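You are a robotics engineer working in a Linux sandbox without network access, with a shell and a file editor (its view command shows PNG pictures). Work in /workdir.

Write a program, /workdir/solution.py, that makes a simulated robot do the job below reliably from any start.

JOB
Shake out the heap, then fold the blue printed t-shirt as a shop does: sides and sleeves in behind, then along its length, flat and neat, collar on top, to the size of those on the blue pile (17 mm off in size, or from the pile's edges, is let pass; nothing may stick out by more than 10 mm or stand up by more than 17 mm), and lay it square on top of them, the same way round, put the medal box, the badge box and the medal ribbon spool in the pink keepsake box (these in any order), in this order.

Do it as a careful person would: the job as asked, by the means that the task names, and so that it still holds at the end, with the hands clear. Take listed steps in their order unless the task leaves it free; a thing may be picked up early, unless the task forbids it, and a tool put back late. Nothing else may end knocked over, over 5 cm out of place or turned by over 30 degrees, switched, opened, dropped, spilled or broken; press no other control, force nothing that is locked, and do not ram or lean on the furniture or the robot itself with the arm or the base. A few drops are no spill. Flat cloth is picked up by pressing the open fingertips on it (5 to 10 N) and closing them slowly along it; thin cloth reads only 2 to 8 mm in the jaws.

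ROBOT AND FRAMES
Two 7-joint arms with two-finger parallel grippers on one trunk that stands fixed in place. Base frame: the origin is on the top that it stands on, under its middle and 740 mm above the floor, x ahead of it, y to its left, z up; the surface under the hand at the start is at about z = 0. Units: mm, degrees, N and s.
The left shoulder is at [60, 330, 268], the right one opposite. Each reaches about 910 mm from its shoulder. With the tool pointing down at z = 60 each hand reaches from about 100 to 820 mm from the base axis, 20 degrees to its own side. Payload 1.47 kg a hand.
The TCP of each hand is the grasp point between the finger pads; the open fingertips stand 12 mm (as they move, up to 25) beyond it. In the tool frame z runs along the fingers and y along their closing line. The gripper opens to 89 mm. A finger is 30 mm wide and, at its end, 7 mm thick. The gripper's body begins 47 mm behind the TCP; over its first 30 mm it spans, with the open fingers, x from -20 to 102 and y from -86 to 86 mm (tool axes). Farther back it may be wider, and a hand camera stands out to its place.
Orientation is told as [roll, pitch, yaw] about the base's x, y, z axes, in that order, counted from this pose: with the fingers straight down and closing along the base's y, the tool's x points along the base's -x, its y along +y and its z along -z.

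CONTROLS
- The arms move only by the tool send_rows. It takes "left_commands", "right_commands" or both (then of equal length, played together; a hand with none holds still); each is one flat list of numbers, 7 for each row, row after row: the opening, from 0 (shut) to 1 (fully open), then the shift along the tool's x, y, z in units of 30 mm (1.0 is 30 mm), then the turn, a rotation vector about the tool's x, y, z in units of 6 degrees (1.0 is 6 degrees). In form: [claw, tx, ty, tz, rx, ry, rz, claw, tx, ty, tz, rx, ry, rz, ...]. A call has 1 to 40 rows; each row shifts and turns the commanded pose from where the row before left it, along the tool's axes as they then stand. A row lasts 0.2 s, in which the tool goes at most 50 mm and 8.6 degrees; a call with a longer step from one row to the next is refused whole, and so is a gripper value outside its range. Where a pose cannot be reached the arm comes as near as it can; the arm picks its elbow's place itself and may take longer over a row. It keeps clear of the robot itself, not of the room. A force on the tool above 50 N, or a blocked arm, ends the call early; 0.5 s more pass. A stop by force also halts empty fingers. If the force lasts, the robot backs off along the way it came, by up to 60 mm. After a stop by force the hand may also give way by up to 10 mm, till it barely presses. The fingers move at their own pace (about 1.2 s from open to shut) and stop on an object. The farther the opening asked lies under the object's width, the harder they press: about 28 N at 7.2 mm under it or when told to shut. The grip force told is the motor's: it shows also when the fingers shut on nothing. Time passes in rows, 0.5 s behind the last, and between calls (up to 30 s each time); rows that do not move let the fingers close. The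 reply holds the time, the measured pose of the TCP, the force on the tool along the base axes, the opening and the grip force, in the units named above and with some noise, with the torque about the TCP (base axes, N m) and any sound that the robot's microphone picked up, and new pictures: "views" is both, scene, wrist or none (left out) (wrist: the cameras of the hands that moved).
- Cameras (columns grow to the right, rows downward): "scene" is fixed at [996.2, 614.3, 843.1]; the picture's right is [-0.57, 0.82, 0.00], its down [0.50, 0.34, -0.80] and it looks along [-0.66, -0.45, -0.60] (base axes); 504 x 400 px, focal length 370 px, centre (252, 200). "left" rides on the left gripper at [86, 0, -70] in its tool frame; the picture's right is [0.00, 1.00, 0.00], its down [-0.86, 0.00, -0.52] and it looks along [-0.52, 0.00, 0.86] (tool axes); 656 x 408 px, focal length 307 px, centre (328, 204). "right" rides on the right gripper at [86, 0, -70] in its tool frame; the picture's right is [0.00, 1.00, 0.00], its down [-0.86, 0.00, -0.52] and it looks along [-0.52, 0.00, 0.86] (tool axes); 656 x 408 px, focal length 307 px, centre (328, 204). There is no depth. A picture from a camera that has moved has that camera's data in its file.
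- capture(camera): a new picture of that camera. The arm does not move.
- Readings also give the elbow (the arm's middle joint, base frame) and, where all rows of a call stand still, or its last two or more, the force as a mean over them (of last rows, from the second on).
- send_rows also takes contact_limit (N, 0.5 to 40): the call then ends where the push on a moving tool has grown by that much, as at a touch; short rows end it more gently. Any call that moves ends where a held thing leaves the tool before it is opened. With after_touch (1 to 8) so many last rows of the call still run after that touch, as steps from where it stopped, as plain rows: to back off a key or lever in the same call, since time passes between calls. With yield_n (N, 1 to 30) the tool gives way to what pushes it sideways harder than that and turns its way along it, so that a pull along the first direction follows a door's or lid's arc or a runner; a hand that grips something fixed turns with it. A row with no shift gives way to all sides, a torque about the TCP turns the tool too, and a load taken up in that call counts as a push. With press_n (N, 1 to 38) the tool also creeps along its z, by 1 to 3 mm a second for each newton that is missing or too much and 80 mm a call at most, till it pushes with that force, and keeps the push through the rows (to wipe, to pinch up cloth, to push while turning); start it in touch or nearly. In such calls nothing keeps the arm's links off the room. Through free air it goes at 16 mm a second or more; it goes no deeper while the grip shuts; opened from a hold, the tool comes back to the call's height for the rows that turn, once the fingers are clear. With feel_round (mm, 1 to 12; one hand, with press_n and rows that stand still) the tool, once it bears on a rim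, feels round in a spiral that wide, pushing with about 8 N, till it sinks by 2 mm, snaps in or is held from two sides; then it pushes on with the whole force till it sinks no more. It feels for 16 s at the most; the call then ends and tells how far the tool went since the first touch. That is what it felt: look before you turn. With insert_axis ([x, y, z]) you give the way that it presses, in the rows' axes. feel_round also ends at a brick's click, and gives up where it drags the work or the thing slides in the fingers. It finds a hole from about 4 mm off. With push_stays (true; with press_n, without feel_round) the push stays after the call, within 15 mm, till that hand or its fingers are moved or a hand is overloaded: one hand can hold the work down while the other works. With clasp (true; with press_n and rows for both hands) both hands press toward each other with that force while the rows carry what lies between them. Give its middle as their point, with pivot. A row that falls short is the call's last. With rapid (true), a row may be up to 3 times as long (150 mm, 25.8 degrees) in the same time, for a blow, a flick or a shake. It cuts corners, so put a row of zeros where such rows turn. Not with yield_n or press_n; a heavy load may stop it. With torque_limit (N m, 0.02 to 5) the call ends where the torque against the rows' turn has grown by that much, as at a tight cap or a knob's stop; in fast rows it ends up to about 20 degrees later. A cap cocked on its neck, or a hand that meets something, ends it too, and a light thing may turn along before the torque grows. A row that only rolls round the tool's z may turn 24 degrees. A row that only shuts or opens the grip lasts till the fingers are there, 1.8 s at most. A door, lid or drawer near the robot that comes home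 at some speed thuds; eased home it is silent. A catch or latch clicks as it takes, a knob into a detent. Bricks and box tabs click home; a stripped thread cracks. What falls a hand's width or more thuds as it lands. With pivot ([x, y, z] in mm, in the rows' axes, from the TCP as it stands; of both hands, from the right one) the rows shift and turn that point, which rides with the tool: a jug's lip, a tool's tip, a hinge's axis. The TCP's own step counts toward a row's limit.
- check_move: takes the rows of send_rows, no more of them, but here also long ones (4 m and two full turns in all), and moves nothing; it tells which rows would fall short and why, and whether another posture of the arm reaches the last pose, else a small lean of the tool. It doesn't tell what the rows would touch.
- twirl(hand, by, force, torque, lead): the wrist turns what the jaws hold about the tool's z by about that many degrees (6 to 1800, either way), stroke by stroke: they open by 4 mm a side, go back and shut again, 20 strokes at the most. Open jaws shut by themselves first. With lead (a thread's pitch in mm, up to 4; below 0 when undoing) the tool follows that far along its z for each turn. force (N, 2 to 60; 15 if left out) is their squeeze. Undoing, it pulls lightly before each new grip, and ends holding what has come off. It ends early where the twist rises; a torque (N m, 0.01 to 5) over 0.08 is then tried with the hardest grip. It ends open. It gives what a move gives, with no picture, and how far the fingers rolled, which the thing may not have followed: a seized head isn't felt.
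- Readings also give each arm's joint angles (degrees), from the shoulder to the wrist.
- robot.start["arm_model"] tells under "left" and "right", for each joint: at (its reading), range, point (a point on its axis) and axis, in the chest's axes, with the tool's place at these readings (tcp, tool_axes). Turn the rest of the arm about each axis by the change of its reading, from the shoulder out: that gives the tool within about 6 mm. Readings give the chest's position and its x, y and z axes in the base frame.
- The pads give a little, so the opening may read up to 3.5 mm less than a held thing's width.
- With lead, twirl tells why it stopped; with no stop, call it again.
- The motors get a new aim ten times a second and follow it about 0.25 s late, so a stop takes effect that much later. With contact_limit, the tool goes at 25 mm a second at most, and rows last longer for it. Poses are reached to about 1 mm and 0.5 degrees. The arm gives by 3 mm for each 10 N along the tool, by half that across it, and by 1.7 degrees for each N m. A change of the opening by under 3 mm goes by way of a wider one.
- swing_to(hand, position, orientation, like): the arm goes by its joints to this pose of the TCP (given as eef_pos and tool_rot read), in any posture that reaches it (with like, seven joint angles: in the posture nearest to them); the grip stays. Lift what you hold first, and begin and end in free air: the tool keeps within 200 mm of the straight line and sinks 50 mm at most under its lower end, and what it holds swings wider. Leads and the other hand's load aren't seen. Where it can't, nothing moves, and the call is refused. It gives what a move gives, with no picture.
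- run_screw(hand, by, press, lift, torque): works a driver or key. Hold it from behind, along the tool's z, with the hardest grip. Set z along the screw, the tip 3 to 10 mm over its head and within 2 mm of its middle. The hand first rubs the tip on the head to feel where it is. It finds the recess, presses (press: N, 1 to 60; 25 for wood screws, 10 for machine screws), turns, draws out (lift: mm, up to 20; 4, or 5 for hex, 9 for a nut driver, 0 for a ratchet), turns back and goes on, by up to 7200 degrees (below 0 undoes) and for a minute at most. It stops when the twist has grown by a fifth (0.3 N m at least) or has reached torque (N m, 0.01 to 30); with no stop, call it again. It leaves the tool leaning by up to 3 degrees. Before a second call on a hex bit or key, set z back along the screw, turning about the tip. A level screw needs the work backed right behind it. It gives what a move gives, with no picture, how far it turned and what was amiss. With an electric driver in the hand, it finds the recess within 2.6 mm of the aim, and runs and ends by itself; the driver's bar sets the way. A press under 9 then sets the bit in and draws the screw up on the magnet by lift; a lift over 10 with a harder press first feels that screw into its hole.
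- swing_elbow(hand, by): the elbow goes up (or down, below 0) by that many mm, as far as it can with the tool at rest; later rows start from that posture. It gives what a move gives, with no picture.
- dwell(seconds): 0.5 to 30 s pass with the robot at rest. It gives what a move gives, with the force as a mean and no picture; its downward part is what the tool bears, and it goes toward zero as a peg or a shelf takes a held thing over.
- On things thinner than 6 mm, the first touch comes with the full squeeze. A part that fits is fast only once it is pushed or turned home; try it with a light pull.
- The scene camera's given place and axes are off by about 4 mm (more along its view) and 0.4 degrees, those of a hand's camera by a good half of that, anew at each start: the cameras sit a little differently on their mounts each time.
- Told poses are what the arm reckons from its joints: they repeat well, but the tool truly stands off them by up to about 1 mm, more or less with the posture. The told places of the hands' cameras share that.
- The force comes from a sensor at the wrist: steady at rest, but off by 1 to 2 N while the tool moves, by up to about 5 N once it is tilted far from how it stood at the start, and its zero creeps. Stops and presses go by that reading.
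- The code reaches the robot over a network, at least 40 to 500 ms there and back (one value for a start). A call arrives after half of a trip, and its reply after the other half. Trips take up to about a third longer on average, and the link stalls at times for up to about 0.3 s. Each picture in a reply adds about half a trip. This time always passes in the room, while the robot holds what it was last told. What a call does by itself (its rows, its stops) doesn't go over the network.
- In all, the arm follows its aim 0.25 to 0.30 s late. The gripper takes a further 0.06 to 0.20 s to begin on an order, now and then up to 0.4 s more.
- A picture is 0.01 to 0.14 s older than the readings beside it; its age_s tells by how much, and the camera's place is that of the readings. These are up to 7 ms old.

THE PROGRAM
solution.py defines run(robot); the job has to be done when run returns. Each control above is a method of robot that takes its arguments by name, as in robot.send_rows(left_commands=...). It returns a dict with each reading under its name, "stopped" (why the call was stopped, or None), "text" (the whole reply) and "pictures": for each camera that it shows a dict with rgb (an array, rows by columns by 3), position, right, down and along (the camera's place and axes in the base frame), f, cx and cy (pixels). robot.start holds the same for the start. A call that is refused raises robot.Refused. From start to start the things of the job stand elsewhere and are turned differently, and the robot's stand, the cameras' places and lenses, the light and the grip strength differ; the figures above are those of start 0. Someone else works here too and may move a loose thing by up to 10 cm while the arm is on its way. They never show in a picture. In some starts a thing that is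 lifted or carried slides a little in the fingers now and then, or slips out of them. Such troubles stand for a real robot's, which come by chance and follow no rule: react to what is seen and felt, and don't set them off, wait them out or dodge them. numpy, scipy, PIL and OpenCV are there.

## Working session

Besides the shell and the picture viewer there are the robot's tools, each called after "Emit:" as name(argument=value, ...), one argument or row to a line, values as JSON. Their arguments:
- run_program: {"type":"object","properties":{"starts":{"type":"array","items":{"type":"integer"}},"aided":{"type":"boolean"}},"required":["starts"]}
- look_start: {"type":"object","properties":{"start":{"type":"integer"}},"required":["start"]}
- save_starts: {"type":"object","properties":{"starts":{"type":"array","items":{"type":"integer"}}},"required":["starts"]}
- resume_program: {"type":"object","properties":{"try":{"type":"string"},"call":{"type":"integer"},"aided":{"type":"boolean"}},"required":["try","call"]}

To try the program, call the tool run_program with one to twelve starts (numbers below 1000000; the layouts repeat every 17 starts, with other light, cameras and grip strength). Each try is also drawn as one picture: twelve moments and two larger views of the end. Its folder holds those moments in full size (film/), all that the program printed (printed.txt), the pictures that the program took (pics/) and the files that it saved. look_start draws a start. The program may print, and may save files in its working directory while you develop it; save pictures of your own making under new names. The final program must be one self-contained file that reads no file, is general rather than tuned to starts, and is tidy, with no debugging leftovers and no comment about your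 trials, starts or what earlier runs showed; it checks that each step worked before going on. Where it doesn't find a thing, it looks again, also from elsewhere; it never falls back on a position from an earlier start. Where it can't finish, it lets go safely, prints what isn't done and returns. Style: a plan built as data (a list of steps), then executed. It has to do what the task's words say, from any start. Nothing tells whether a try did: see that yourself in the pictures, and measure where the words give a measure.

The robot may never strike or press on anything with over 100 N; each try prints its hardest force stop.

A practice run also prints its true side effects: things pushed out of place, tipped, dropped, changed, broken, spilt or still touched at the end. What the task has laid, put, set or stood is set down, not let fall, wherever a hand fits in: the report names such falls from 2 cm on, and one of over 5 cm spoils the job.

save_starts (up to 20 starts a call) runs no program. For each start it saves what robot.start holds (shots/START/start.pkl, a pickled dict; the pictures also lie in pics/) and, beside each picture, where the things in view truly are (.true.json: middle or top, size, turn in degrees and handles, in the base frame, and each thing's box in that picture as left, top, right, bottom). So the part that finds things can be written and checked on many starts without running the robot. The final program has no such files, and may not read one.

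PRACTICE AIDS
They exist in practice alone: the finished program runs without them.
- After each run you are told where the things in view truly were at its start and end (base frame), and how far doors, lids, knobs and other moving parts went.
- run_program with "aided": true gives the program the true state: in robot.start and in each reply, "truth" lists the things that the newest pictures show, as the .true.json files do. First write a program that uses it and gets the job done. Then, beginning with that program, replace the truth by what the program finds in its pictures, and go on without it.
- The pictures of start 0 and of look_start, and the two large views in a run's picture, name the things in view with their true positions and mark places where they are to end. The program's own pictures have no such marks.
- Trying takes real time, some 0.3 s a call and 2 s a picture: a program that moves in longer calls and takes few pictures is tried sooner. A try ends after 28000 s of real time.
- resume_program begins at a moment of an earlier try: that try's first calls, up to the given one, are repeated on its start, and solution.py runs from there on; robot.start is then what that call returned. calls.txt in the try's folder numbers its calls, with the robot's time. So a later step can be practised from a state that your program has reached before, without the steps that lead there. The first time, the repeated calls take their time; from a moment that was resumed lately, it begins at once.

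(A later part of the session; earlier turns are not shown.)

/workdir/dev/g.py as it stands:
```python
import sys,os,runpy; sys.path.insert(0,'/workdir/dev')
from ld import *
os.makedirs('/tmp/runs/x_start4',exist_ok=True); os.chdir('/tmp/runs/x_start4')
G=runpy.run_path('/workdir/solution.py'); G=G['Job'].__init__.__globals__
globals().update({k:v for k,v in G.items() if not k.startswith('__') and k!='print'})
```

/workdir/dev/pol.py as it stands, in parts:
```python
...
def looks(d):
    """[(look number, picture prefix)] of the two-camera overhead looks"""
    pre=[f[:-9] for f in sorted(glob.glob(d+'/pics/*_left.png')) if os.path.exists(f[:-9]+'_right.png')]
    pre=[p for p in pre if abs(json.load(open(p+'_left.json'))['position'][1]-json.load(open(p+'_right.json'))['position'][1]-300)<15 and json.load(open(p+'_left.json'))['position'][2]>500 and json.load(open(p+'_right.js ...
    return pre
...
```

```bash
cd /workdir; cat src/b_see.py src/c_shirt.py
```

```text
# ---------------------------------------------------------------- seeing

ORIGIN, CELL, CELLS = 0 - 520j, 2.0, (370, 600)
GRID = ORIGIN + CELL * (np.arange(CELLS[0])[:, None] + 1j * np.arange(CELLS[1]))
FINGER_SHADE = np.array([[.38, .15], [.33, .37], [.45, .68], [1.0, .68], [.83, .52], [.74, .47], [.50, .14]])


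def project(picture, points):
    offset = points - picture["position"]
    depth = np.maximum(offset @ picture["along"], 1e-6)
    return (picture["cx"] + picture["f"] * (offset @ picture["right"]) / depth
            + 1j * (picture["cy"] + picture["f"] * (offset @ picture["down"]) / depth))


def ground(picture, pixel, height):
    """Where the ray through a pixel meets the level plane at this height."""
    u, v = (np.real(pixel) - picture["cx"]) / picture["f"], (np.imag(pixel) - picture["cy"]) / picture["f"]
    ray = [picture["along"][k] + u * picture["right"][k] + v * picture["down"][k] for k in range(3)]
    return complex(*picture["position"][:2]) + (ray[0] + 1j * ray[1]) * (height - picture["position"][2]) / np.minimum(ray[2], -1e-6)


def pixels(picture):
    rows, columns = picture["rgb"].shape[:2]
    return np.arange(columns) + 0.5 + 1j * (np.arange(rows)[:, None] + 0.5)


def from_above(picture, image, height):
    pixel = project(picture, xyz(GRID, height)) - (0.5 + 0.5j)
    return cv2.remap(image, pixel.real.astype(np.float32), pixel.imag.astype(np.float32), cv2.INTER_LINEAR)


def cell_of(z):
    index = np.rint((z - ORIGIN) / CELL)
    return np.clip(index.real.astype(int), 0, CELLS[0] - 1), np.clip(index.imag.astype(int), 0, CELLS[1] - 1)


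def unshaded(picture):
    """1 where the open fingers leave the view free."""
    free = np.ones(picture["rgb"].shape[:2], np.float32)
    for side in (1, -1):
        cv2.fillPoly(free, [np.int32(FINGER_SHADE * (side, 1) * picture["f"] + (picture["cx"], picture["cy"]))], 0)
    return free


def balanced(picture):
    """The picture with the grey of the table made neutral and of brightness 1."""
    rgb = cv2.GaussianBlur(picture["rgb"].astype(np.float32), (0, 0), 0.7) + 4
    grey = rgb[(rgb.max(2) < 1.3 * rgb.min(2)) & (rgb.min(2) > 60)]
    return rgb / (np.median(grey, axis=0) if len(grey) else np.float32(140))


COLOURS = {
    "shirt": lambda r, g, b: (b > 1.45 * r) & (g > 1.22 * r) & (b > 1.06 * g) & (g - r > 0.33 * (b - r)) & (b > 0.18),
    "navy": lambda r, g, b: (b > 1.3 * g) & (b > 1.2 * r) & (b > 0.15) & (g - r < 0.33 * (b - r)),
    "yellow": lambda r, g, b: (b < 0.62 * g) & (g > 0.8 * r) & (g > 0.3),
    "pink": lambda r, g, b: (r > 2 * g) & (b > 1.15 * g) & (r > 0.25),
    "wood": lambda r, g, b: (r > 1.12 * g) & (g > 1.14 * b) & (r < 1.8 * g) & (r > 0.4),
    "laden wood": lambda *rgb: COLOURS["wood"](*rgb) | COLOURS["navy"](*rgb) | COLOURS["yellow"](*rgb),
}


def coloured(rgb, colour):
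    return COLOURS[colour](*np.moveaxis(rgb, -1, 0))


def blobs(mask, count=3):
    labels, _ = ndi.label(mask)
    sizes = np.bincount(labels.ravel())[1:]
    return [labels == k + 1 for k in np.argsort(-sizes)[:count] if sizes[k] > 25]


class Block(namedtuple("Block", "at way length width foot top")):
    """An upright box; `way` is the direction of its length."""

    def corners(self):
        return self.at + self.way * (np.array([1, 1, -1, -1]) * self.length + np.array([1j, -1j, -1j, 1j]) * self.width) / 2

    def distance(self, z):
        """How far places lie outside its footprint; below 0 inside."""
        own = (z - self.at) / self.way
        a, b = np.abs(np.real(own)) - self.length / 2, np.abs(np.imag(own)) - self.width / 2
        return np.hypot(np.maximum(a, 0), np.maximum(b, 0)) + np.minimum(np.maximum(a, b), 0)


def fit_block(picture, blob, block, outline=None):
    """The block moved so that its silhouette fits the blob best, and the misfit in mm."""
    ways = turn(np.arange(0, 360, 10))[:, None].conj()
    hull = cv2.convexHull(np.int32(np.argwhere(blob)[:, ::-1]))[:, 0] @ (1, 1j) + (0.5 + 0.5j)
    seen = (hull * ways).real.max(1) + 0.5
    scale = np.linalg.norm(xyz(block.at, block.top) - picture["position"]) / picture["f"]
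    own = block.corners() - block.at if outline is None else outline

    def misfit(p):
        corners = block.at + complex(p[0], p[1]) + turn(p[2]) * own
        drawn = project(picture, np.vstack([xyz(corners, block.foot), xyz(corners, block.top)]))
        return scale * ((drawn * ways).real.max(1) - seen)

    best = min((least_squares(misfit, [1, 1, angle], loss="soft_l1", f_scale=2.0, max_nfev=30)
                for angle in range(30, 180 if outline is None else 360, 60)), key=lambda fit: fit.cost)
    return block._replace(at=block.at + complex(*best.x[:2]), way=turn(best.x[2])), np.abs(best.fun).mean()


def within(z, region):
    low, high = region
    return (z.real > low.real) & (z.real < high.real) & (z.imag > low.imag) & (z.imag < high.imag)


def find_block(picture, colour, shapes, region, floor=lambda at: 0.0, tolerance=5.0, outline=None):
    """The best fitting box of this colour and of one of these (length, width, height) in the region, or None."""
    mask = coloured(balanced(picture), colour) & within(ground(picture, pixels(picture), 20.0), region)
    fits = []
    for blob in blobs(ndi.binary_opening(ndi.binary_fill_holes(ndi.binary_closing(mask, iterations=4)), iterations=2)):
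        for rank, (length, width, height) in enumerate(shapes):
            at = ground(picture, pixels(picture)[blob].mean(), height)
            block, misfit = fit_block(picture, blob, Block(at, 1 + 0j, length, width, floor(at), floor(at) + height), outline)
            fits.append((misfit + 2 * (rank > 0), block))
    fits = [fit for fit in fits if fit[0] < tolerance]
    return min(fits, key=lambda fit: fit[0])[1] if fits else None


def find_disc(picture, diameter, height, region, floor):
    """An upright cylinder with a white top that is brighter all round than what lies beside it, or None."""
    rgb = from_above(picture, balanced(picture), height + 4.0)
    white = np.minimum(rgb[..., 0], 1.15 * rgb.min(2))
    radius = diameter / 2 / CELL
    offsets = np.arange(-16, 17)[:, None] + 1j * np.arange(-16, 17)

    def sector(k, inner, outer):
        part = (np.abs(offsets) >= inner) & (np.abs(offsets) <= outer) & (np.abs(wrap(heading(offsets) - 45 * k)) <= 30)
        return cv2.filter2D(white, -1, np.float32(part / part.sum()))

    inside = np.array([sector(k, 0, radius - 1) for k in range(8)])
    steps = np.array([sector(k, radius - 2.5, radius - 0.5) - sector(k, radius + 0.5, radius + 2.5) for k in range(8)])
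    score = (steps.mean(0) - 2 * inside.std(0)) * (inside.min(0) > 0.9) * (steps.min(0) > 0.02) * within(GRID, region)
    if score.max() < 0.1:
        return None
    peak = (score > 0.8 * score.max()) & (np.abs(GRID - GRID.flat[score.argmax()]) < 6)
    at = np.average(GRID[peak], weights=score[peak] - 0.8 * score.max())
    foot = floor(at)
    return Block(ground(picture, project(picture, xyz(at, height + 4.0)), foot + height), 1 + 0j, diameter, diameter, foot, foot + height)


# ---------------------------------------------------------------- the shirt's outline

# The flat shirt as u + iv: u from its middle line, v from the neck down. The half with u >= 0.
SLEEVE_TIP, CUFF_END, ARMPIT, HEM_CORNER = 248 + 113j, 205 + 187j, 160 + 180j, 154 + 430j
HALF_SHIRT = [13j, 30 + 10j, 54 - 2j, 150 + 44j, SLEEVE_TIP, CUFF_END, ARMPIT, HEM_CORNER, 430j]
MIDDLE, PRINT, LOW_PRINT = 215j, (-70 + 85j, 70 + 235j), (-90 + 195j, 90 + 240j)
RIM_STEP = 6.0


def flat_shirt():
    """Its corners, points all round its rim, their outward normals and a picture of it at 2 mm a cell."""
    corners = np.array(HALF_SHIRT + [-np.conj(z) for z in HALF_SHIRT[-2:0:-1]])
    rim, normals = [], []
    for a, b in zip(corners, np.roll(corners, -1)):
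        count = round(abs(b - a) / RIM_STEP)
        rim += [a + (b - a) * (k + 0.5) / count for k in range(count)]
        normals += [-1j * unit(b - a)] * count
    body = cv2.fillPoly(np.zeros((260, 290), np.uint8), [np.int32(xy(corners + 290 + 40j) / 2)], 1)
    return corners, np.array(rim), np.array(normals), ndi.distance_transform_edt(1 - body) * 2


CORNERS, RIM, RIM_NORMALS, OUTSIDE = flat_shirt()
HEM = (np.abs(RIM.real) < 125) & (RIM.imag > 425)


def off_shirt(own):
    """How far places in the shirt's own frame lie outside the flat shirt."""
    return OUTSIDE[np.clip(own.imag / 2 + 20, 0, 259).astype(int), np.clip(own.real / 2 + 145, 0, 289).astype(int)]


class Lie(namedtuple("Lie", "origin way score")):
    """A place and turn of the flat shirt, and how well the outline bears it out."""

    def place(self, own):
        return self.origin + self.way * own

    def own(self, at):
        return (at - self.origin) / self.way


def large(mask):
    """The parts of the mask that are larger than any piece of the print."""
    labels, _ = ndi.label(mask)
    return mask & (np.bincount(labels.ravel()) > 2500)[labels]


class Cloth:
    """The shirt as the hand cameras show it from above: its cells, its outline and its print."""

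    def __init__(self, pictures, allowed, height=3.0):
        seen = np.array([from_above(p, unshaded(p), height) > 0.99 for p in pictures])
        views = np.array([from_above(p, balanced(p), height) for p in pictures])
        blue = coloured(views, "shirt")
        mask = np.all([~large(s & ~b) for b, s in zip(blue, seen)], 0) & seen.any(0) & allowed
        pieces = [piece for piece in blobs(ndi.binary_opening(mask)) if (piece & blue.any(0)).sum() > 1500]
        if not pieces:
            raise Trouble("the shirt is not to be seen")
        self.mask = ndi.binary_fill_holes(pieces[0])
        self.rgb = (views * seen[..., None]).sum(0) / np.maximum(seen.sum(0), 1)[..., None]
        self.cells = GRID[self.mask]
        self.area = len(self.cells) * CELL ** 2
        self.printed = GRID[ndi.binary_erosion(self.mask, iterations=5) & (self.rgb[..., 0] > 0.7 * self.rgb[..., 2])
                            & (self.rgb[..., 0] > 0.6)]
        fine = cv2.resize(cv2.GaussianBlur(np.float32(self.mask), (0, 0), 1.0), None, fx=2, fy=2) > 0.5
        line = max(cv2.findContours(np.uint8(fine), cv2.RETR_EXTERNAL, cv2.CHAIN_APPROX_NONE)[0], key=len)[:, 0]
        line = ndi.gaussian_filter1d(line - 0.5, 1.5, axis=0, mode="wrap") @ (1j, 1) * CELL / 2 + ORIGIN
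        self.normals = -1j * unit(ndi.gaussian_filter1d(xy(line), 4, axis=0, order=1, mode="wrap") @ (1, 1j))
        self.normals *= np.sign(np.sum((line - line.mean()) * self.normals.conj()).real)
        self.line = line + 0.5 * self.normals

    def nearest(self, at):
        return self.line[np.argmin(np.abs(self.line - at))]

    def inward(self, at, radius=45.0):
        return unit(self.cells[np.abs(self.cells - self.nearest(at)) < radius].mean() - at)

    def sharpness(self):
        """For each point of the outline: near 1 at a thin tip, 0 on a straight edge, below 0 in a bay."""
        disc = np.float32(np.abs(np.arange(-20, 21)[:, None] + 1j * np.arange(-20, 21)) <= 20)
        return 1 - 2 * cv2.filter2D(np.float32(self.mask), -1, disc / disc.sum())[cell_of(self.line)]

    def lies(self, trusted, count=3):
        """The best ways to lay the flat shirt's rim along the trusted part of the outline."""
        keep = trusted(self.line)
        if keep.sum() < 100:
            return []
        way = self.normals[keep][::14, None] / RIM_NORMALS[::2]
        origin = self.line[keep][::14, None] - way * RIM[::2]
        way, origin, scores = self.fit(way.ravel(), origin.ravel(), keep, RIM, RIM_NORMALS)
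        sample = self.cells[trusted(self.cells)][::9]
        scores -= (off_shirt((sample - origin[:, None]) / way[:, None]) > 7).sum(1) * 9 * CELL ** 2 / 60
        chosen = []
        for k in np.argsort(-scores):
            lie = Lie(origin[k], way[k], scores[k])
            if len(chosen) < count and all(np.abs(lie.place(CORNERS) - other.place(CORNERS)).mean() > 30 for other in chosen):
                chosen.append(lie)
        return chosen

    def follow(self, lie, part):
        """The lie near a known one at which this part of the rim fits best."""
        shifts = (np.arange(-40, 41, 8)[:, None] + 1j * np.arange(-40, 41, 8)).reshape(-1, 1)
        way = lie.way * turn(np.arange(-12, 13, 3)) + 0 * shifts
        origin = lie.place(MIDDLE) + shifts - way * MIDDLE
        way, origin, scores = self.fit(way.ravel(), origin.ravel(), np.s_[:], RIM[part], RIM_NORMALS[part])
        k = np.argmax(scores - 0.3 * np.abs(origin - lie.origin) - 0.3 * np.abs(origin + 430j * way - lie.place(430j)))
        return Lie(origin[k], way[k], scores[k])

    def fit(self, way, origin, keep, rim, rim_normals):
        """Refines the most promising of these turns and places; the score is the length of rim that lies on the outline."""
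        line, normals = self.line[keep], self.normals[keep]
        nearest = cKDTree(xy(line)).query(xy(GRID))[1]

        def agreement(tolerance, every=1):
            placed = way[:, None] * rim[::every] + origin[:, None]
            k = nearest[cell_of(placed)]
            facing = (way[:, None] * rim_normals[::every] * normals[k].conj()).real
            return np.exp(-(np.abs(placed - line[k]) / tolerance) ** 2) * np.clip((facing - 0.6) / 0.3, 0, 1), placed, line[k]

        best = np.argsort(-agreement(10, 2)[0].sum(1))[:500]
        way, origin = way[best], origin[best]
        for tolerance in (14, 12, 10, 8, 7, 7):
            weight, placed, beside = agreement(tolerance)
            pivot = (weight * placed).sum(1) / (weight.sum(1) + 1e-9)
            out = way[:, None] * rim_normals
            slopes = np.stack([out.real, out.imag, (1j * (placed - pivot[:, None]) * out.conj()).real / 100], -1)
            pull = np.einsum("hk,hki,hk->hi", weight, slopes, ((beside - placed) * out.conj()).real)
            step = np.linalg.solve(np.einsum("hk,hki,hkj->hij", weight, slopes, slopes) + 0.3 * np.eye(3), pull[..., None])[..., 0]
            spin = np.exp(1j * step[:, 2] / 100)
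            way, origin = way * spin, (origin - pivot) * spin + pivot + step[:, 0] + 1j * step[:, 1]
        return way, origin, RIM_STEP * agreement(7)[0].sum(1)

    def bare(self, lie):
        """For each point of the rim, whether it lies open on the outline."""
        distance, k = cKDTree(xy(self.line)).query(xy(lie.place(RIM)))
        return (distance < 9) & ((lie.way * RIM_NORMALS * self.normals[k].conj()).real > 0.8)

    def gaps(self, lie):
        """For each point of the rim, how far from it the outline passes."""
        return cKDTree(xy(self.line)).query(xy(lie.place(RIM)))[0]

    def extent(self, lie, side, v, band=8.0):
        """How far the cloth reaches out on one side of the middle line, at `v` from the neck."""
        own = lie.own(self.line)
        return (side * own.real)[np.abs(own.imag - v) < band].max(initial=0)

    def neck(self, lie):
        """The own places of the two ends of the neck's notch, if the outline shows it; else None."""
        own = lie.own(self.line)
        near = own[np.abs(own.imag - 8) < 36]
        a, middle, b = (near[np.abs(near.real - u) < reach] for u, reach in ((50, 30), (0, 12), (-50, 30)))
        if min(len(a), len(middle), len(b)) == 0:
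            return None
        a, b = a[np.argmin(a.imag - 0.1 * a.real)], b[np.argmin(b.imag + 0.1 * b.real)]
        depth = middle.imag.min() - (a.imag + b.imag) / 2
        return (a, b) if (depth > 4 and abs(a - b) > 65) or (self.area > 105000 and middle.imag.min() < 22) else None

    def hem(self, lie):
        """The own v of the end opposite the neck."""
        own = lie.own(self.line)
        return np.median(own.imag[(np.abs(own.real) < 70) & (own.imag > min(MIDDLE.imag, own.imag.max() - 50))])

    def block(self, way):
        """The folded cloth as a block that points about this way, from the tips of its collar to its other end."""
        ways = way * turn(np.arange(-40, 40, 0.5))
        straight = np.exp(-(wrap(heading(self.normals / ways[:, None]), 90) / 6) ** 2)
        way = ways[np.argmax(straight.sum(1))]
        own = self.line / way
        facing = [own[(self.normals / (way * out)).real > 0.9] for out in (1, 1j, -1j)]
        end, left, right = np.median(facing[0].real), np.median(facing[1].imag), np.median(facing[2].imag)
        collar = np.mean([own.real[side * (own.imag - (left + right) / 2) > 0].min() for side in (1, -1)])
        return Block(way * complex(end + collar, left + right) / 2, way, end - collar, left - right, 0.0, 25.0)

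    def face_up(self, lie):
        own = lie.own(self.printed)
        low = np.abs(own.real[within(own, LOW_PRINT)])
        return (len(low) > 15 and np.percentile(low, 95) < 56) or (within(own, PRINT).sum() > 60 and self.neck(lie) is not None)

    def flaws(self, lie):
        """The own places along the rim where cloth is missing, and those of cloth that lies beyond it."""
        gap = ndi.distance_transform_edt(~self.mask)[cell_of(lie.place(RIM))] * CELL
        own = lie.own(self.line)
        return RIM[gap > 14], own[off_shirt(own) > 14]
```

```bash
cd /workdir; cat src/d_job.py; cat src/z_dev.py
```

```text
# ---------------------------------------------------------------- the job

RIGHT_HALF = (170 - 500j, 700 + 120j)
LEFT_HALF = (280 + 200j, 720 + 680j)
TABLE = (60 - 470j, 700 + 620j)
KEEPSAKES = {                   # colour, size, place in the box (along, across), jaws close along the box
    "medal box": ("navy", (55, 40, 22), -42 - 12j, False),
    "badge box": ("yellow", (50, 36, 24), 42 - 12j, False),
    "medal ribbon spool": (None, (36, 36, 26), 33j, True),
}
PILE_SIZE, PILE_TOP = (229.0, 189.0), 50.0
PILE_OUTLINE = np.array([z for half in (-110 + 53j, -90 + 88j, 94 + 87j, 107 + 76j) for z in (half, np.conj(half))])
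BOARD_SIZE, BOX_SIZE, BOX_FLOOR = (140, 130, 8), (170, 130, 45), 4.0
CARRY_Z = 70.0

PINCH_GAP, PINCH_Z, INSET = 35.0, 2.5, 18.0
LANE, HANG_Z, LAY_TOWARD, LAY_AWAY = 80.0, 450.0, (640.0, 240.0), (205.0, 595.0)
SHOULDER_GRIP, HEM_GRIP, WIDEST, ROUNDS = 90.0, 138 + 412j, 540.0, 14
LEFTMOST_LANE = {-1: 88.0, 1: 55.0}         # with the collar near, and far
FOLD_LINE, LENGTH_LINE, ARCH, FOLD_LEAN = 91.0, 237.0, 0.8, 30.0
TURNING_PLACE, LONGEST_REACH = 410 + 105j, 912.0
CORNER_HOLD, CORNER_LEAN, ALL_LAYERS = 66.0, {"left": -2.0, "right": 8.0}, 4.8
GRIPS = RIM - INSET * RIM_NORMALS
ROOMY = np.abs(GRIPS[:, None] - RIM).min(1) > INSET - 2.5


class Job:
    def __init__(self, robot):
        self.arms = Arms(robot)
        self.pile = self.board = self.box = self.lie = self.packet = None
        self.draws, self.flipped, self.on_pile = 0, True, False
        self.things = {}
        self.folded = []
        self.trusted = lambda at: at.real > 0
        self.chance = np.random.default_rng(1)

    # ------------------------------------------------------------ looking

    def overhead(self, at, z):
        return Pose(at, z, 0.0, 24 + 0j, STROKE)

    def aside(self, hand):
        return reach(hand, complex(420, LANE + 330 * SIDE[hand]), 400.0, 0.0, STROKE)

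    def views(self, places, z=450.0):
        self.arms.go_to({hand: self.overhead(at, z) for hand, at in places.items()}, views="wrist")
        pictures = self.arms.pictures()
        for hand in places:
            self.arms.unwind(hand, 70)
        return pictures

    def survey(self):
        for left, right in ((470 + 400j, 470 - 230j), (520 + 480j, 520 - 300j), (430 + 330j, 430 - 150j)):
            pictures = self.views({"left": left, "right": right}, 430.0)
            self.pile = self.pile or self.find_pile(pictures["left"])
            self.board = self.board or find_block(pictures["right"], "laden wood", [BOARD_SIZE], RIGHT_HALF, tolerance=8)
            self.box = self.box or find_block(pictures["right"], "pink", [BOX_SIZE], RIGHT_HALF)
            for name in KEEPSAKES:
                self.spot(name, pictures["right"])
            if self.pile and self.board and self.box:
                break
        if not (self.pile and self.box):
            raise Trouble("the pile or the keepsake box is not to be seen")

    def find_pile(self, picture):
        """The pile, with `way` pointing from the collar to the fold, which is the end that the print lies nearer to."""
        pile = find_block(picture, "shirt", [(*PILE_SIZE, 28)], LEFT_HALF, lambda at: 15.0, outline=PILE_OUTLINE)
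        if pile is None:
            return None
        rgb = from_above(picture, balanced(picture), PILE_TOP)
        printed = GRID[(pile.distance(GRID) < -15) & (rgb[..., 0] > 0.7 * rgb[..., 2])]
        return pile._replace(way=pile.way * np.sign(((printed.mean() - pile.at) / pile.way).real)) if len(printed) else None

    def floor(self, at):
        if self.box and self.box.distance(at) < 0:
            return BOX_FLOOR
        return self.board.top if self.board and self.board.distance(at) < 0 else 0.0

    def spot(self, name, picture):
        colour, size, _, _ = KEEPSAKES[name]
        if colour:
            shapes = [shape for shape in permutations(size) if shape[0] > shape[1]]
            thing = find_block(picture, colour, shapes, RIGHT_HALF, self.floor, tolerance=4.5)
        else:
            thing = find_disc(picture, size[0], size[2], RIGHT_HALF, self.floor)
        if thing:
            self.things[name] = thing
        return thing

    def look(self, height=3.0):
        pictures = self.views({hand: complex(410, LANE + 150 * SIDE[hand]) for hand in HANDS})
        return self.cloth(list(pictures.values()), height)

    def cloth(self, pictures, height=3.0):
        allowed = within(GRID, TABLE) & (self.pile.distance(GRID) > 10)
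        for picture in pictures:
            allowed &= self.pile.distance(ground(picture, project(picture, xyz(GRID, 3.0)), PILE_TOP)) > 10
        return Cloth(pictures, allowed, height)

    def find_board(self):
        picture = self.views({"right": self.board.at - 30 if self.board else 450 - 160j}, 380.0)["right"]
        self.board = find_block(picture, "laden wood", [BOARD_SIZE], RIGHT_HALF) or self.board

    # ------------------------------------------------------------ keepsakes

    def search(self, name):
        for at in (440 - 230j, 360 - 330j, 520 - 120j, 540 - 330j):
            picture = self.views({"right": at}, 380.0)["right"]
            seen = {other: self.spot(other, picture) for other in KEEPSAKES}
            if seen[name]:
                return seen[name]
        raise Trouble(f"the {name} is not to be seen")

    def grasp_for(self, name, thing):
        """The pose that takes the thing with the most room for the fingers, and the width that the jaws will meet."""
        if KEEPSAKES[name][0]:
            ways = [(1j * thing.way, thing.width, 0), (thing.way, thing.length, 12)]
        else:
            ways = [(turn(angle), thing.width, 0) for angle in range(0, 180, 30)]
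        others = [other for key, other in self.things.items() if key != name]
        options = []
        for closing, width, extra in ways:
            fingers = thing.at + closing * np.outer([1, -1], width / 2 + np.array([24 - 15j, 24, 24 + 15j, 10 - 15j, 10 + 15j]))
            room = min([np.abs(self.box.distance(fingers)).min()] + [other.distance(fingers).min() for other in others])
            for cost, pose in stances("right", thing.at, thing.foot + 5, closing, min(STROKE, width + 24)):
                options.append((cost + extra + 6 * max(0, 6 - room), pose, width))
        if not options:
            raise Trouble(f"the {name} is out of reach")
        return min(options, key=lambda option: option[0])[1:]

    def take(self, name):
        """Picks a keepsake up. Returns the pose in which it was gripped and the thing as it stood."""
        arms, thing = self.arms, self.things.get(name) or self.search(name)
        for _ in range(5):
            grasp, width = self.grasp_for(name, thing)
            arms.go_to({"right": grasp.but(z=140.0, gap=STROKE)}, {"right": grasp.but(z=100.0, gap=STROKE)}, views="wrist")
            before, thing = thing, self.spot(name, arms.pictures()["right"])
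            if thing and abs(thing.at - before.at) < 12:
                break
            thing = thing or self.search(name)
        else:
            raise Trouble(f"the {name} does not stay where it is seen")
        grasp, width = self.grasp_for(name, thing)
        arms.move({"right": grasp.but(z=80.0)}, {"right": grasp.but(z=thing.top + 10)})
        if arms.move({"right": grasp}, contact_limit=8):
            raise Trouble(f"a finger came down on something beside the {name}")
        arms.move({"right": grasp.but(gap=0.0)}, {"right": grasp.but(z=grasp.z + 6, gap=0.0)})
        if abs(arms.width("right") + 1.5 - width) > 6:
            raise Trouble(f"the {name} is not well in the jaws")
        return grasp, thing

    def set_down(self, name, grasp, thing, at, closing, floor):
        arms = self.arms
        pitch = (grasp.lean / turn(grasp.spin)).real
        spins = [spin for spin in wrap(heading(closing) + 90, 180) + np.array([-180, 0, 180]) if twist("right", at, spin) < WRIST_TURN]
        spin = min(spins, key=lambda spin: overreach("right", at, 20, pitch * turn(spin)) + 0.05 * abs(spin - grasp.spin))
        goal = Pose(at, floor + grasp.z - thing.foot, spin, pitch * turn(spin), 0.0)
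        arms.move({"right": grasp.but(z=CARRY_Z, gap=0.0)}, {"right": goal.but(z=CARRY_Z)}, {"right": goal.but(z=goal.z + 22)})
        width = arms.width("right")
        if width < 10:
            raise Trouble(f"the {name} has left the jaws")
        arms.move({"right": goal.but(z=goal.z - 3)}, pace=Pace(3, 8), contact_limit=4)
        free = arms.now["right"].but(gap=min(STROKE, width + 16))
        arms.move({"right": free}, {"right": free.but(z=100.0)}, {"right": free.but(z=110.0, gap=STROKE)}, {"rows": 4}, views="wrist")
        return self.spot(name, arms.pictures()["right"])

    def release_keepsake(self):
        """Lowers whatever the right hand may hold till it rests, and frees the hand."""
        arms = self.arms
        if arms.now["right"].gap == 0 and arms.width("right") > 10:
            arms.move({"right": arms.now["right"].but(z=2.0)}, pace=Pace(4, 8), contact_limit=4)
        free = arms.now["right"].but(gap=min(STROKE, arms.width("right") + 16))
        arms.move({"right": free}, {"right": free.but(z=max(free.z, 110.0))})

    def bring(self, name, destination, arrived):
        for _ in range(5):
            try:
                grasp, thing = self.take(name)
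                thing = self.set_down(name, grasp, thing, *destination()) or self.search(name)
            except Trouble as trouble:
                print(f"{name}: {trouble}")
                self.release_keepsake()
                thing = self.search(name)
            if arrived(thing):
                return
        raise Trouble(f"the {name} would not be moved")

    def set_aside(self, name):
        """Stands a keepsake where the shirt will not sweep over it."""
        def free_place():
            places = (np.arange(300, 660, 10)[:, None] + 1j * np.arange(-410, -190, 10)).ravel()
            room = np.min([self.box.distance(places) - 58, np.abs(places - SHOULDER["right"]) - NEAREST]
                          + [self.board.distance(places) - 36 for _ in [0] if self.board]
                          + [np.abs(places - other.at) - 70 for key, other in self.things.items() if key != name], 0)
            return places[np.argmin(places.imag + 0.3 * places.real - 20 * np.minimum(room, 0))], 1j, 0.0

        self.bring(name, free_place, lambda thing: thing.at.imag < -185 and self.floor(thing.at) == 0)

    def put_in_box(self, name):
        _, _, slot, lengthwise = KEEPSAKES[name]

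        def its_place():
            way = self.box.way * np.sign(self.box.way.real + self.box.way.imag)
            return self.box.at + way * slot, way if lengthwise else 1j * way, BOX_FLOOR

        self.find_box()
        self.bring(name, its_place, lambda thing: self.box.distance(thing.corners()).max() < 3)

    def find_box(self):
        for offset in (-30, -90 + 60j, 20 + 100j):
            picture = self.views({"right": self.box.at + offset}, 300.0)["right"]
            box = find_block(picture, "pink", [BOX_SIZE], RIGHT_HALF)
            if box:
                self.box = box
                return picture
        raise Trouble("the keepsake box is not to be seen")


# ======================= development wrapper (not part of the final program)
import os, time, traceback
T0 = time.time()
START = int(os.getcwd().split("start")[-1].split("_")[0])
LOG = open("log.txt", "w")
TRUTH = {}
DEVVIEWS = 'both'


def I(v):
    v = np.array(v)
    if np.iscomplexobj(v):
        v = xy(v)
    return str(np.round(v).astype(int).tolist()).replace(" ", "")


def log(*a):
    LOG.write(" ".join(str(x) for x in a) + "\n"); LOG.flush()


print = log
log(time.ctime())


class Spy:
    def __init__(s, robot):
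        s.r, s.start, s.Refused, s.n, s.t = robot, robot.start, robot.Refused, 0, 0

    def __getattr__(s, name):
        def call(**k):
            import sys
            f = sys._getframe(1); who = []
            while f and len(who) < 1:
                if f.f_code.co_name not in ("move", "can", "views", "travel", "go_to", "touch_down", "wrapped", "<lambda>", "<genexpr>"): who.append(f"{f.f_code.co_name}:{f.f_lineno}")
                f = f.f_back
            r = getattr(s.r, name)(**k); s.n += 1
            if name == "check_move":
                log(f"  #{s.n} check {who[0]}", r["text"][:110].replace("\n", " / ")); return r
            for t in r.get("truth") or []:
                TRUTH[t["name"] + (str(int(t["centre"][2] > 28)) if t["name"].startswith("folded") else "")] = t
            s.t = r["time_s"]
            hs = [h for h in HANDS if h + "_commands" in k] or HANDS
            log(f"  #{s.n} {who[0]} t{r['time_s']:.0f} w{time.time() - T0:.0f}", *(f"|{h[0]} {I(r[h+'_eef_pos'])} F{I(r[h+'_wrist_force'])} g{r[h+'_gripper_width']} j{I(r[h+'_joint angles'])}" for h in hs),
                "STOP " + r["stopped"][:100] if r["stopped"] else "", *("!! " + l[:170] for l in r["text"].split("\n") if "reach" in l or "sound" in l))
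            return r
        return call


def guarded(fn):
    def run(robot):
        global SPY
        SPY = Spy(robot)
        try:
            fn(SPY)
        except Exception:
            log(traceback.format_exc())
        log("END t", SPY.t, "wall", int(time.time() - T0))
    return run


SHOT = [0, None, None]


def draw(tag="", spots=()):
    n, cloth, lie = SHOT
    im = np.ascontiguousarray(np.clip(cloth.rgb * 150, 0, 255).astype(np.uint8))
    px = lambda z: (int(((z - ORIGIN) / CELL).imag + .5), int(((z - ORIGIN) / CELL).real + .5))
    if lie:
        for z, w in zip(lie.place(RIM), cloth.bare(lie)): cv2.circle(im, px(z), 0, (0, 255, 0) if w else (255, 0, 0), -1)
        tag += f" s{lie.score:.0f}{'U' if cloth.face_up(lie) else 'D'}"
    for h, p in spots:
        d = 1j * turn(p.spin) * p.gap / 2; cv2.line(im, px(p.at - d), px(p.at + d), (255, 255, 0) if h == "left" else (255, 0, 255), 2)
    im = im[50:355, 120:450].copy(); cv2.putText(im, f"{START}.{n} #{SPY.n} {tag}", (3, 14), 0, .45, (255, 255, 0), 1)
    cv2.imwrite(f"top{n:02d}.png", im[..., ::-1])


def hook(cls, name, after=None, before=None):
    inner = getattr(cls, name)
    def wrapped(self, *a, **k):
        if before: before(self, *a, **k)
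        r = inner(self, *a, **k)
        if after: after(self, r, *a, **k)
        return r
    setattr(cls, name, wrapped)


def _cloth(job, c, *a):
    SHOT[:] = SHOT[0] + 1, c, None; t = TRUTH.get("blue printed t-shirt")
    log(f"LOOK {SHOT[0]} call {SPY.n} area {c.area:.0f}", *([f"own {I(t['own_corners'])} neck {I(t['neck'])} top {t['top_z']} open {t['lies_open']}"] if t else [])); draw()


def _lies(c, r, *a, **k):
    if r and SHOT[1] is c:
        SHOT[2] = r[0]; m, b = c.flaws(r[0]); log("LIE", [(int(l.score), int(heading(l.way))) for l in r[:3]], I(r[0].origin), "up" if c.face_up(r[0]) else "down", "beyond", len(b), "neck", I(c.neck(r[0]) or 0), "hem", I(np.nan_to_num(c.hem(r[0]))), "ext", I([[c.extent(r[0], s, v) for s in (1, -1)] for v in (50, 130, 250, 320, 390)])); draw()


def _pinch(job, spots, *a, **k):
    import sys
    who = sys._getframe(2).f_code.co_name
    log("PINCH", who, *(f"{h[0]} {I(p.at)} z{p.z:.0f} spin {p.spin:.0f} lean {abs(p.lean):.0f}" + (f" own {I(SHOT[2].own(p.at))}" if SHOT[2] else "") for h, p in spots.items())); draw(who[:9], spots.items())


hook(Cloth, "follow", lambda c, r, *a: _lies(c, [r])); hook(Job, "cloth", _cloth); hook(Cloth, "lies", _lies); hook(Job, "pinch", before=_pinch)

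hook(Cloth, "block", lambda c, b, *a: log("BLOCK", I(b.at), round(heading(b.way)), round(b.length), round(b.width), "beyond", round(b.distance(c.line).max()), "widths", I([np.ptp(((c.line - b.at) / b.way).imag[np.abs(((c.line - b.at) / b.way).real - f * b.length) < 6]) for f in (-.35, -.15, .1, .4)])))
hook(Job, "slide", before=lambda job, *a: log("SLIDE", I(job.packet.at), *[I(v) for v in a]))


def truth():
    t = TRUTH.get("blue printed t-shirt")
    log("TRUTH", *([I(t["corners"]), "top", t["top_z"], "neck", I(t["neck"])] if t else []))


def stereo(job):
    job.arms.move(*job.arms.route({"right": job.aside("right")}), pace=BRISK)
    for d in (-20 + 70j, -20 - 70j):
        job.arms.move(*job.arms.route({"left": Pose(job.pile.at + d, 290.0, 0.0, 24 + 0j, STROKE)}), {"rows": 2}, pace=BRISK, views="wrist")
    log("STEREO", SPY.n, I(job.pile.at), round(heading(job.pile.way))); truth()
```

```bash
cd /workdir; for s in 103 105 107 108 112 113 115 116; do echo "=== $s"; grep -E "^(STEP (shake|fold one|lay|put the medal box)|BLOCK|TRUTH|STEREO|could|opening|END|SLIDE)" runs/024_start$s/log.txt | cut -c1-150 | sed 's/STEP //' ; done; cat dev/hm.py | head -40
```

```text
=== 103
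shake the shirt out and lay it flat call 22 t 47.8
fold one side in call 77 t 199.0
BLOCK [411,76] 1 429 174 beyond 10 widths [166,168,176,186]
lay the shirt on the pile call 95 t 248.9
BLOCK [316,73] 0 231 176 beyond 4 widths [170,180,178,176]
SLIDE [316,73] [410,105] 189 0 5
BLOCK [414,109] -174 240 172 beyond 6 widths [166,179,173,174]
STEREO 110 [539,415] -7
TRUTH [[655,483,60],[466,503,72],[465,327,56],[631,311,59]] top 96.0 neck [449,425,66]
BLOCK [545,414] -10 211 176 beyond 9 widths [177,179,177,181]
STEREO 119 [539,415] -7
TRUTH [[658,482,54],[482,517,62],[446,342,60],[635,311,56]] top 84.0 neck [449,424,51]
BLOCK [547,412] -9 214 176 beyond 9 widths [184,184,176,175]
put the medal box in the keepsake box call 121 t 327.9
END t 385.3 wall 3204
=== 105
shake the shirt out and lay it flat call 23 t 50.6
fold one side in call 67 t 171.2
BLOCK [430,64] -179 425 179 beyond 6 widths [180,181,180,176]
lay the shirt on the pile call 85 t 216.4
BLOCK [528,68] -179 230 183 beyond 3 widths [182,186,184,177]
STEREO 95 [510,455] -1
TRUTH [[630,379,66],[573,556,70],[422,539,76],[452,356,57]] top 102.0 neck [438,450,52]
BLOCK [512,459] 10 203 183 beyond 9 widths [186,186,189,190]
STEREO 103 [510,455] -1
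TRUTH [[632,379,60],[591,546,60],[422,546,67],[449,355,50]] top 90.0 neck [427,449,51]
BLOCK [513,459] 4 205 185 beyond 11 widths [190,189,185,181]
put the medal box in the keepsake box call 105 t 273.7
END t 332.3 wall 2437
=== 107
shake the shirt out and lay it flat call 22 t 53.0
opening the shirt out: the fingers shut on nothing
fold one side in call 79 t 210.2
BLOCK [402,90] -4 429 183 beyond 4 widths [178,179,186,185]
lay the shirt on the pile call 97 t 257.4
BLOCK [303,96] -2 228 180 beyond 5 widths [177,183,182,184]
SLIDE [303,96] [410,105] -187 0 5
BLOCK [412,104] 175 233 180 beyond 3 widths [175,181,181,183]
STEREO 111 [522,478] 4
TRUTH [[647,393,54],[625,581,61],[432,548,73],[454,381,74]] top 102.0 neck [461,476,90]
BLOCK [533,477] 7 214 180 beyond 5 widths [175,176,184,189]
STEREO 119 [522,478] 4
TRUTH [[648,395,62],[629,581,55],[425,546,57],[448,377,61]] top 77.0 neck [435,468,53]
BLOCK [531,477] 8 215 182 beyond 7 widths [180,181,185,184]
put the medal box in the keepsake box call 121 t 328.3
END t 385.4 wall 3039
=== 108
shake the shirt out and lay it flat call 31 t 74.2
fold one side in call 74 t 204.8
BLOCK [424,38] 177 421 188 beyond 10 widths [181,184,191,203]
lay the shirt on the pile call 92 t 255.3
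BLOCK [519,36] 179 229 195 beyond 4 widths [180,197,195,196]
STEREO 102 [524,404] -10
TRUTH [[610,482,62],[462,510,58],[432,316,57],[602,297,79]] top 99.0 neck [434,403,51]
BLOCK [524,408] -10 203 195 beyond 5 widths [195,195,197,174]
STEREO 110 [524,404] -10
TRUTH [[613,482,56],[463,511,57],[423,321,68],[604,299,73]] top 88.0 neck [426,401,51]
BLOCK [522,406] -7 207 190 beyond 5 widths [198,195,188,186]
put the medal box in the keepsake box call 112 t 310.1
END t 376.1 wall 2653
=== 112
shake the shirt out and lay it flat call 22 t 48.3
fold one side in call 86 t 225.4
BLOCK [427,12] -179 436 181 beyond 4 widths [176,180,186,180]
lay the shirt on the pile call 104 t 275.6
BLOCK [528,14] -179 233 183 beyond 5 widths [172,180,186,188]
STEREO 114 [496,401] -6
TRUTH [[586,474,80],[430,495,72],[401,337,62],[585,288,64]] top 97.0 neck [411,418,55]
BLOCK [497,394] -4 203 186 beyond 13 widths [172,181,192,199]
STEREO 122 [496,401] -6
TRUTH [[588,473,73],[419,498,63],[399,331,58],[588,291,60]] top 87.0 neck [405,415,51]
BLOCK [496,395] -8 205 184 beyond 10 widths [173,181,187,189]
put the medal box in the keepsake box call 124 t 332.0
END t 399.9 wall 2995
=== 113
shake the shirt out and lay it flat call 29 t 76.4
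fold one side in call 70 t 215.2
could not fold the other side in: the fingers shut on nothing
shake the shirt out and lay it flat call 85 t 260.0
fold one side in call 125 t 388.9
BLOCK [430,-139] -3 430 185 beyond 26 widths [209,180,189,183]
lay the shirt on the pile call 144 t 448.2
BLOCK [329,-120] -1 247 217 beyond 5 widths [213,217,218,211]
SLIDE [329,-120] [410,105] -188 0 5
BLOCK [400,122] -152 237 215 beyond 6 widths [214,219,214,205]
SLIDE [400,122] [410,105] -30 0 5
BLOCK [407,114] -164 237 214 beyond 9 widths [212,217,215,205]
STEREO 163 [478,399] -4
TRUTH [[579,485,68],[396,513,62],[398,304,55],[552,277,69]] top 95.0 neck [380,417,51]
BLOCK [476,392] -4 205 219 beyond 7 widths [207,213,222,223]
STEREO 171 [478,399] -4
TRUTH [[583,483,58],[395,515,59],[395,295,55],[556,276,62]] top 83.0 neck [380,417,51]
BLOCK [472,394] -9 201 215 beyond 12 widths [200,215,216,219]
put the medal box in the keepsake box call 173 t 542.7
END t 610.2 wall 3912
=== 115
shake the shirt out and lay it flat call 22 t 51.1
fold one side in call 83 t 218.5
BLOCK [431,58] -179 423 181 beyond 4 widths [179,178,184,184]
lay the shirt on the pile call 101 t 265.1
BLOCK [526,59] -180 230 180 beyond 4 widths [174,180,180,182]
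BLOCK [521,62] 179 226 181 beyond 5 widths [173,182,182,181]
STEREO 115 [515,444] -9
TRUTH [[609,514,65],[457,542,57],[413,378,68],[598,336,59]] top 99.0 neck [428,458,59]
BLOCK [513,443] -11 210 179 beyond 11 widths [173,175,187,184]
STEREO 123 [515,444] -9
TRUTH [[612,514,59],[456,544,52],[412,374,66],[598,336,55]] top 84.0 neck [423,458,51]
BLOCK [511,443] -10 212 180 beyond 8 widths [179,178,185,184]
put the medal box in the keepsake box call 125 t 330.5
END t 397.8 wall 3168
=== 116
shake the shirt out and lay it flat call 22 t 48.8
fold one side in call 75 t 208.1
BLOCK [417,72] -177 428 178 beyond 4 widths [185,177,179,174]
lay the shirt on the pile call 93 t 255.2
BLOCK [513,78] -178 234 179 beyond 4 widths [183,184,177,178]
STEREO 103 [527,484] -9
TRUTH [[650,550,65],[443,570,63],[438,405,69],[617,378,54]] top 107.0 neck [470,497,83]
BLOCK [532,480] -8 214 176 beyond 6 widths [182,179,175,185]
STEREO 111 [527,484] -9
TRUTH [[651,549,60],[443,576,62],[423,407,52],[617,378,56]] top 83.0 neck [429,501,53]
BLOCK [529,479] -8 226 180 beyond 5 widths [184,182,181,183]
put the medal box in the keepsake box call 113 t 313.1
END t 369.2 wall 2899
"""hm.py COLS run/n1,n2:cx,cy,floor[,half_x,half_y] ... -> picture + stereo height map"""
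from g import *
import sys,glob
def heights(ps,W,zs):
    grey=[]
    for q in ps:
        g=np.log(q['rgb'].astype(np.float32).mean(2)+8); grey.append(cv2.GaussianBlur(g,(0,0),.7)-cv2.GaussianBlur(g,(0,0),3.5))
    cost=[];rgbs=[]
    for z in zs:
        v=[];m=[];c=[]
        for q,g in zip(ps,grey):
            px=project(q,xyz(W,z))-(.5+.5j); X,Y=px.real.astype(np.float32),px.imag.astype(np.float32)
            v.append(cv2.remap(g,X,Y,1)); m.append(cv2.remap(unshaded(q),X,Y,1)>.99); c.append(cv2.remap(q['rgb'],X,Y,1))
        B=lambda a:cv2.GaussianBlur(np.float32(a),(0,0),4.5); s=0;n=0
        for i in range(len(ps)):
            for j in range(i):
                k=m[i]&m[j]; s=s+k*B(v[i]*v[j])/np.sqrt(B(v[i]**2)*B(v[j]**2)+1e-9); n=n+k
        cost.append(s/np.maximum(n,1)); rgbs.append((np.array(c)*np.array(m)[...,None]).sum(0)/np.maximum(np.sum(m,0),1)[...,None])
    cost=ndi.gaussian_filter(np.array(cost),(0.7,1.5,1.5)); k=ndi.median_filter(cost.argmax(0),5)
    return zs[k],cost.max(0),np.take_along_axis(np.array(rgbs),k[None,...,None],0)[0]
if __name__=='__main__':
  ims=[]
  for a in sys.argv[2:]:
    a,_,c=a.partition(':'); d,ns=a.split('/'); cx,cy,fl,*h=map(float,c.split(',')); hx,hy=h or (150,140)
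    ps=[pic(f) for n in ns.split(',') for f in sorted(glob.glob(f'/workdir/runs/{d}/pics/{n}_*.png')) if 'scene' not in f]
    W=np.arange(cx-hx,cx+hx,1.25)[:,None]+1j*np.arange(cy-hy,cy+hy,1.25)
    z,q,rgb=heights(ps,W,np.arange(fl-(45 if fl>20 else 2),fl+56,1.5)); z=z-fl
    blue=ndi.binary_fill_holes((rgb[...,2]>1.4*rgb[...,0]))&(z>2)
    t=z[ndi.binary_erosion(blue,iterations=4)&(q>.35)]
    txt=' '.join(str(int(v)) for v in np.percentile(t,(10,50,90,99.7))); print(a,'pct 10/50/90/max',txt)
    col=cv2.applyColorMap(np.uint8(np.clip(z/50*255,0,255)),cv2.COLORMAP_TURBO)[...,::-1].copy(); col[q<.25]//=3
    for k in range(0,51,10): cv2.rectangle(col,(k*2,len(col)-6),(k*2+19,len(col)),cv2.applyColorMap(np.uint8([[k/50*255]]),cv2.COLORMAP_TURBO)[0,0,::-1].tolist(),-1)
    up=lambda im:cv2.resize(im,None,fx=1.5,fy=1.5)
    ims+=[label(up(np.uint8(np.clip(rgb*1.25,0,255))),a.replace('_start','.')),label(up(col),txt)]
  sheet(ims,int(sys.argv[1]))
```

```bash
cd /workdir; ls runs/024_start103 runs/024_start103/film; for s in 103 105 107 108 112 113 115 116; do echo $s $(ls runs/024_start$s/pics/*_left.png | tail -12 | xargs -n1 basename | sed 's/_left.png//'); done; grep -n "STEREO" -B3 runs/024_start103/log.txt | cut -c1-100
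```

```text
runs/024_start103:
calls.txt
film
film.png
log.txt
pics
printed.txt
solution.py
top01.png
top02.png
top03.png
top04.png
top05.png
top06.png
top07.png
top08.png
top09.png
top10.png
top11.png
top12.png
top13.png

runs/024_start103/film:
00_0s.png
01_23s.png
02_42s.png
03_65s.png
04_86s.png
05_115s.png
06_138s.png
07_176s.png
08_208s.png
09_264s.png
10_321s.png
11_385s.png
103 105 112 121 127 128 133 142 143 145 153 154 156
105 091 092 100 108 114 116 124 125 128 134 135 137
107 106 113 121 127 128 133 142 143 145 151 152 154
108 101 102 109 118 124 125 133 134 136 143 144 146
112 115 117 124 132 138 139 148 149 151 157 158 160
113 171 178 184 186 191 195 203 204 206 212 213 215
115 112 119 127 134 135 140 148 149 151 157 158 160
116 101 102 109 118 124 125 134 135 137 143 144 146
155-  #108 stereo:1562 t292 w2907 |r [419,-251,424] F[0,1,0] g88.4 j[88,-36,-48,102,-27,103,40] 
156-  #109 stereo:1564 t295 w2910 |l [509,485,312] F[-1,0,0] g88.8 j[103,26,-134,126,38,55,-47] 
157-  #110 stereo:1564 t296 w2913 |l [509,345,312] F[-1,0,1] g88.8 j[114,41,-129,132,45,59,-35] 
158:STEREO 110 [539,415] -7
--
168-  #117 stereo:1562 t321 w3094 |r [419,-250,424] F[0,0,0] g88.4 j[88,-36,-48,102,-26,103,39] 
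169-  #118 stereo:1564 t323 w3097 |l [509,485,314] F[-1,-1,1] g88.8 j[-60,-21,33,127,28,51,-40] 
170-  #119 stereo:1564 t325 w3101 |l [509,344,313] F[-1,0,0] g88.8 j[-54,-33,43,132,34,53,-27] 
171:STEREO 119 [539,415] -7
```

```bash
cd /workdir/dev; python3 hm.py 4 024_start103/142,143,145:539,415,50 024_start105/124,125,128:510,455,50 024_start107/142,143,145:522,478,50 024_start108/133,134,136:524,404,50 024_start112/148,149,151:496,401,50 024_start115/148,149,151:515,444,50 024_start116/134,135,137:527,484,50 024_start113/203,204,206:478,399,50
```

```text
024_start103/142,143,145 pct 10/50/90/max 22 33 45 48
024_start105/124,125,128 pct 10/50/90/max 21 33 46 51
024_start107/142,143,145 pct 10/50/90/max 15 21 27 39
024_start108/133,134,136 pct 10/50/90/max 16 24 43 46
024_start112/148,149,151 pct 10/50/90/max 19 27 45 48
024_start115/148,149,151 pct 10/50/90/max 25 34 45 52
024_start116/134,135,137 pct 10/50/90/max 22 30 39 51
024_start113/203,204,206 pct 10/50/90/max 15 28 42 45
```

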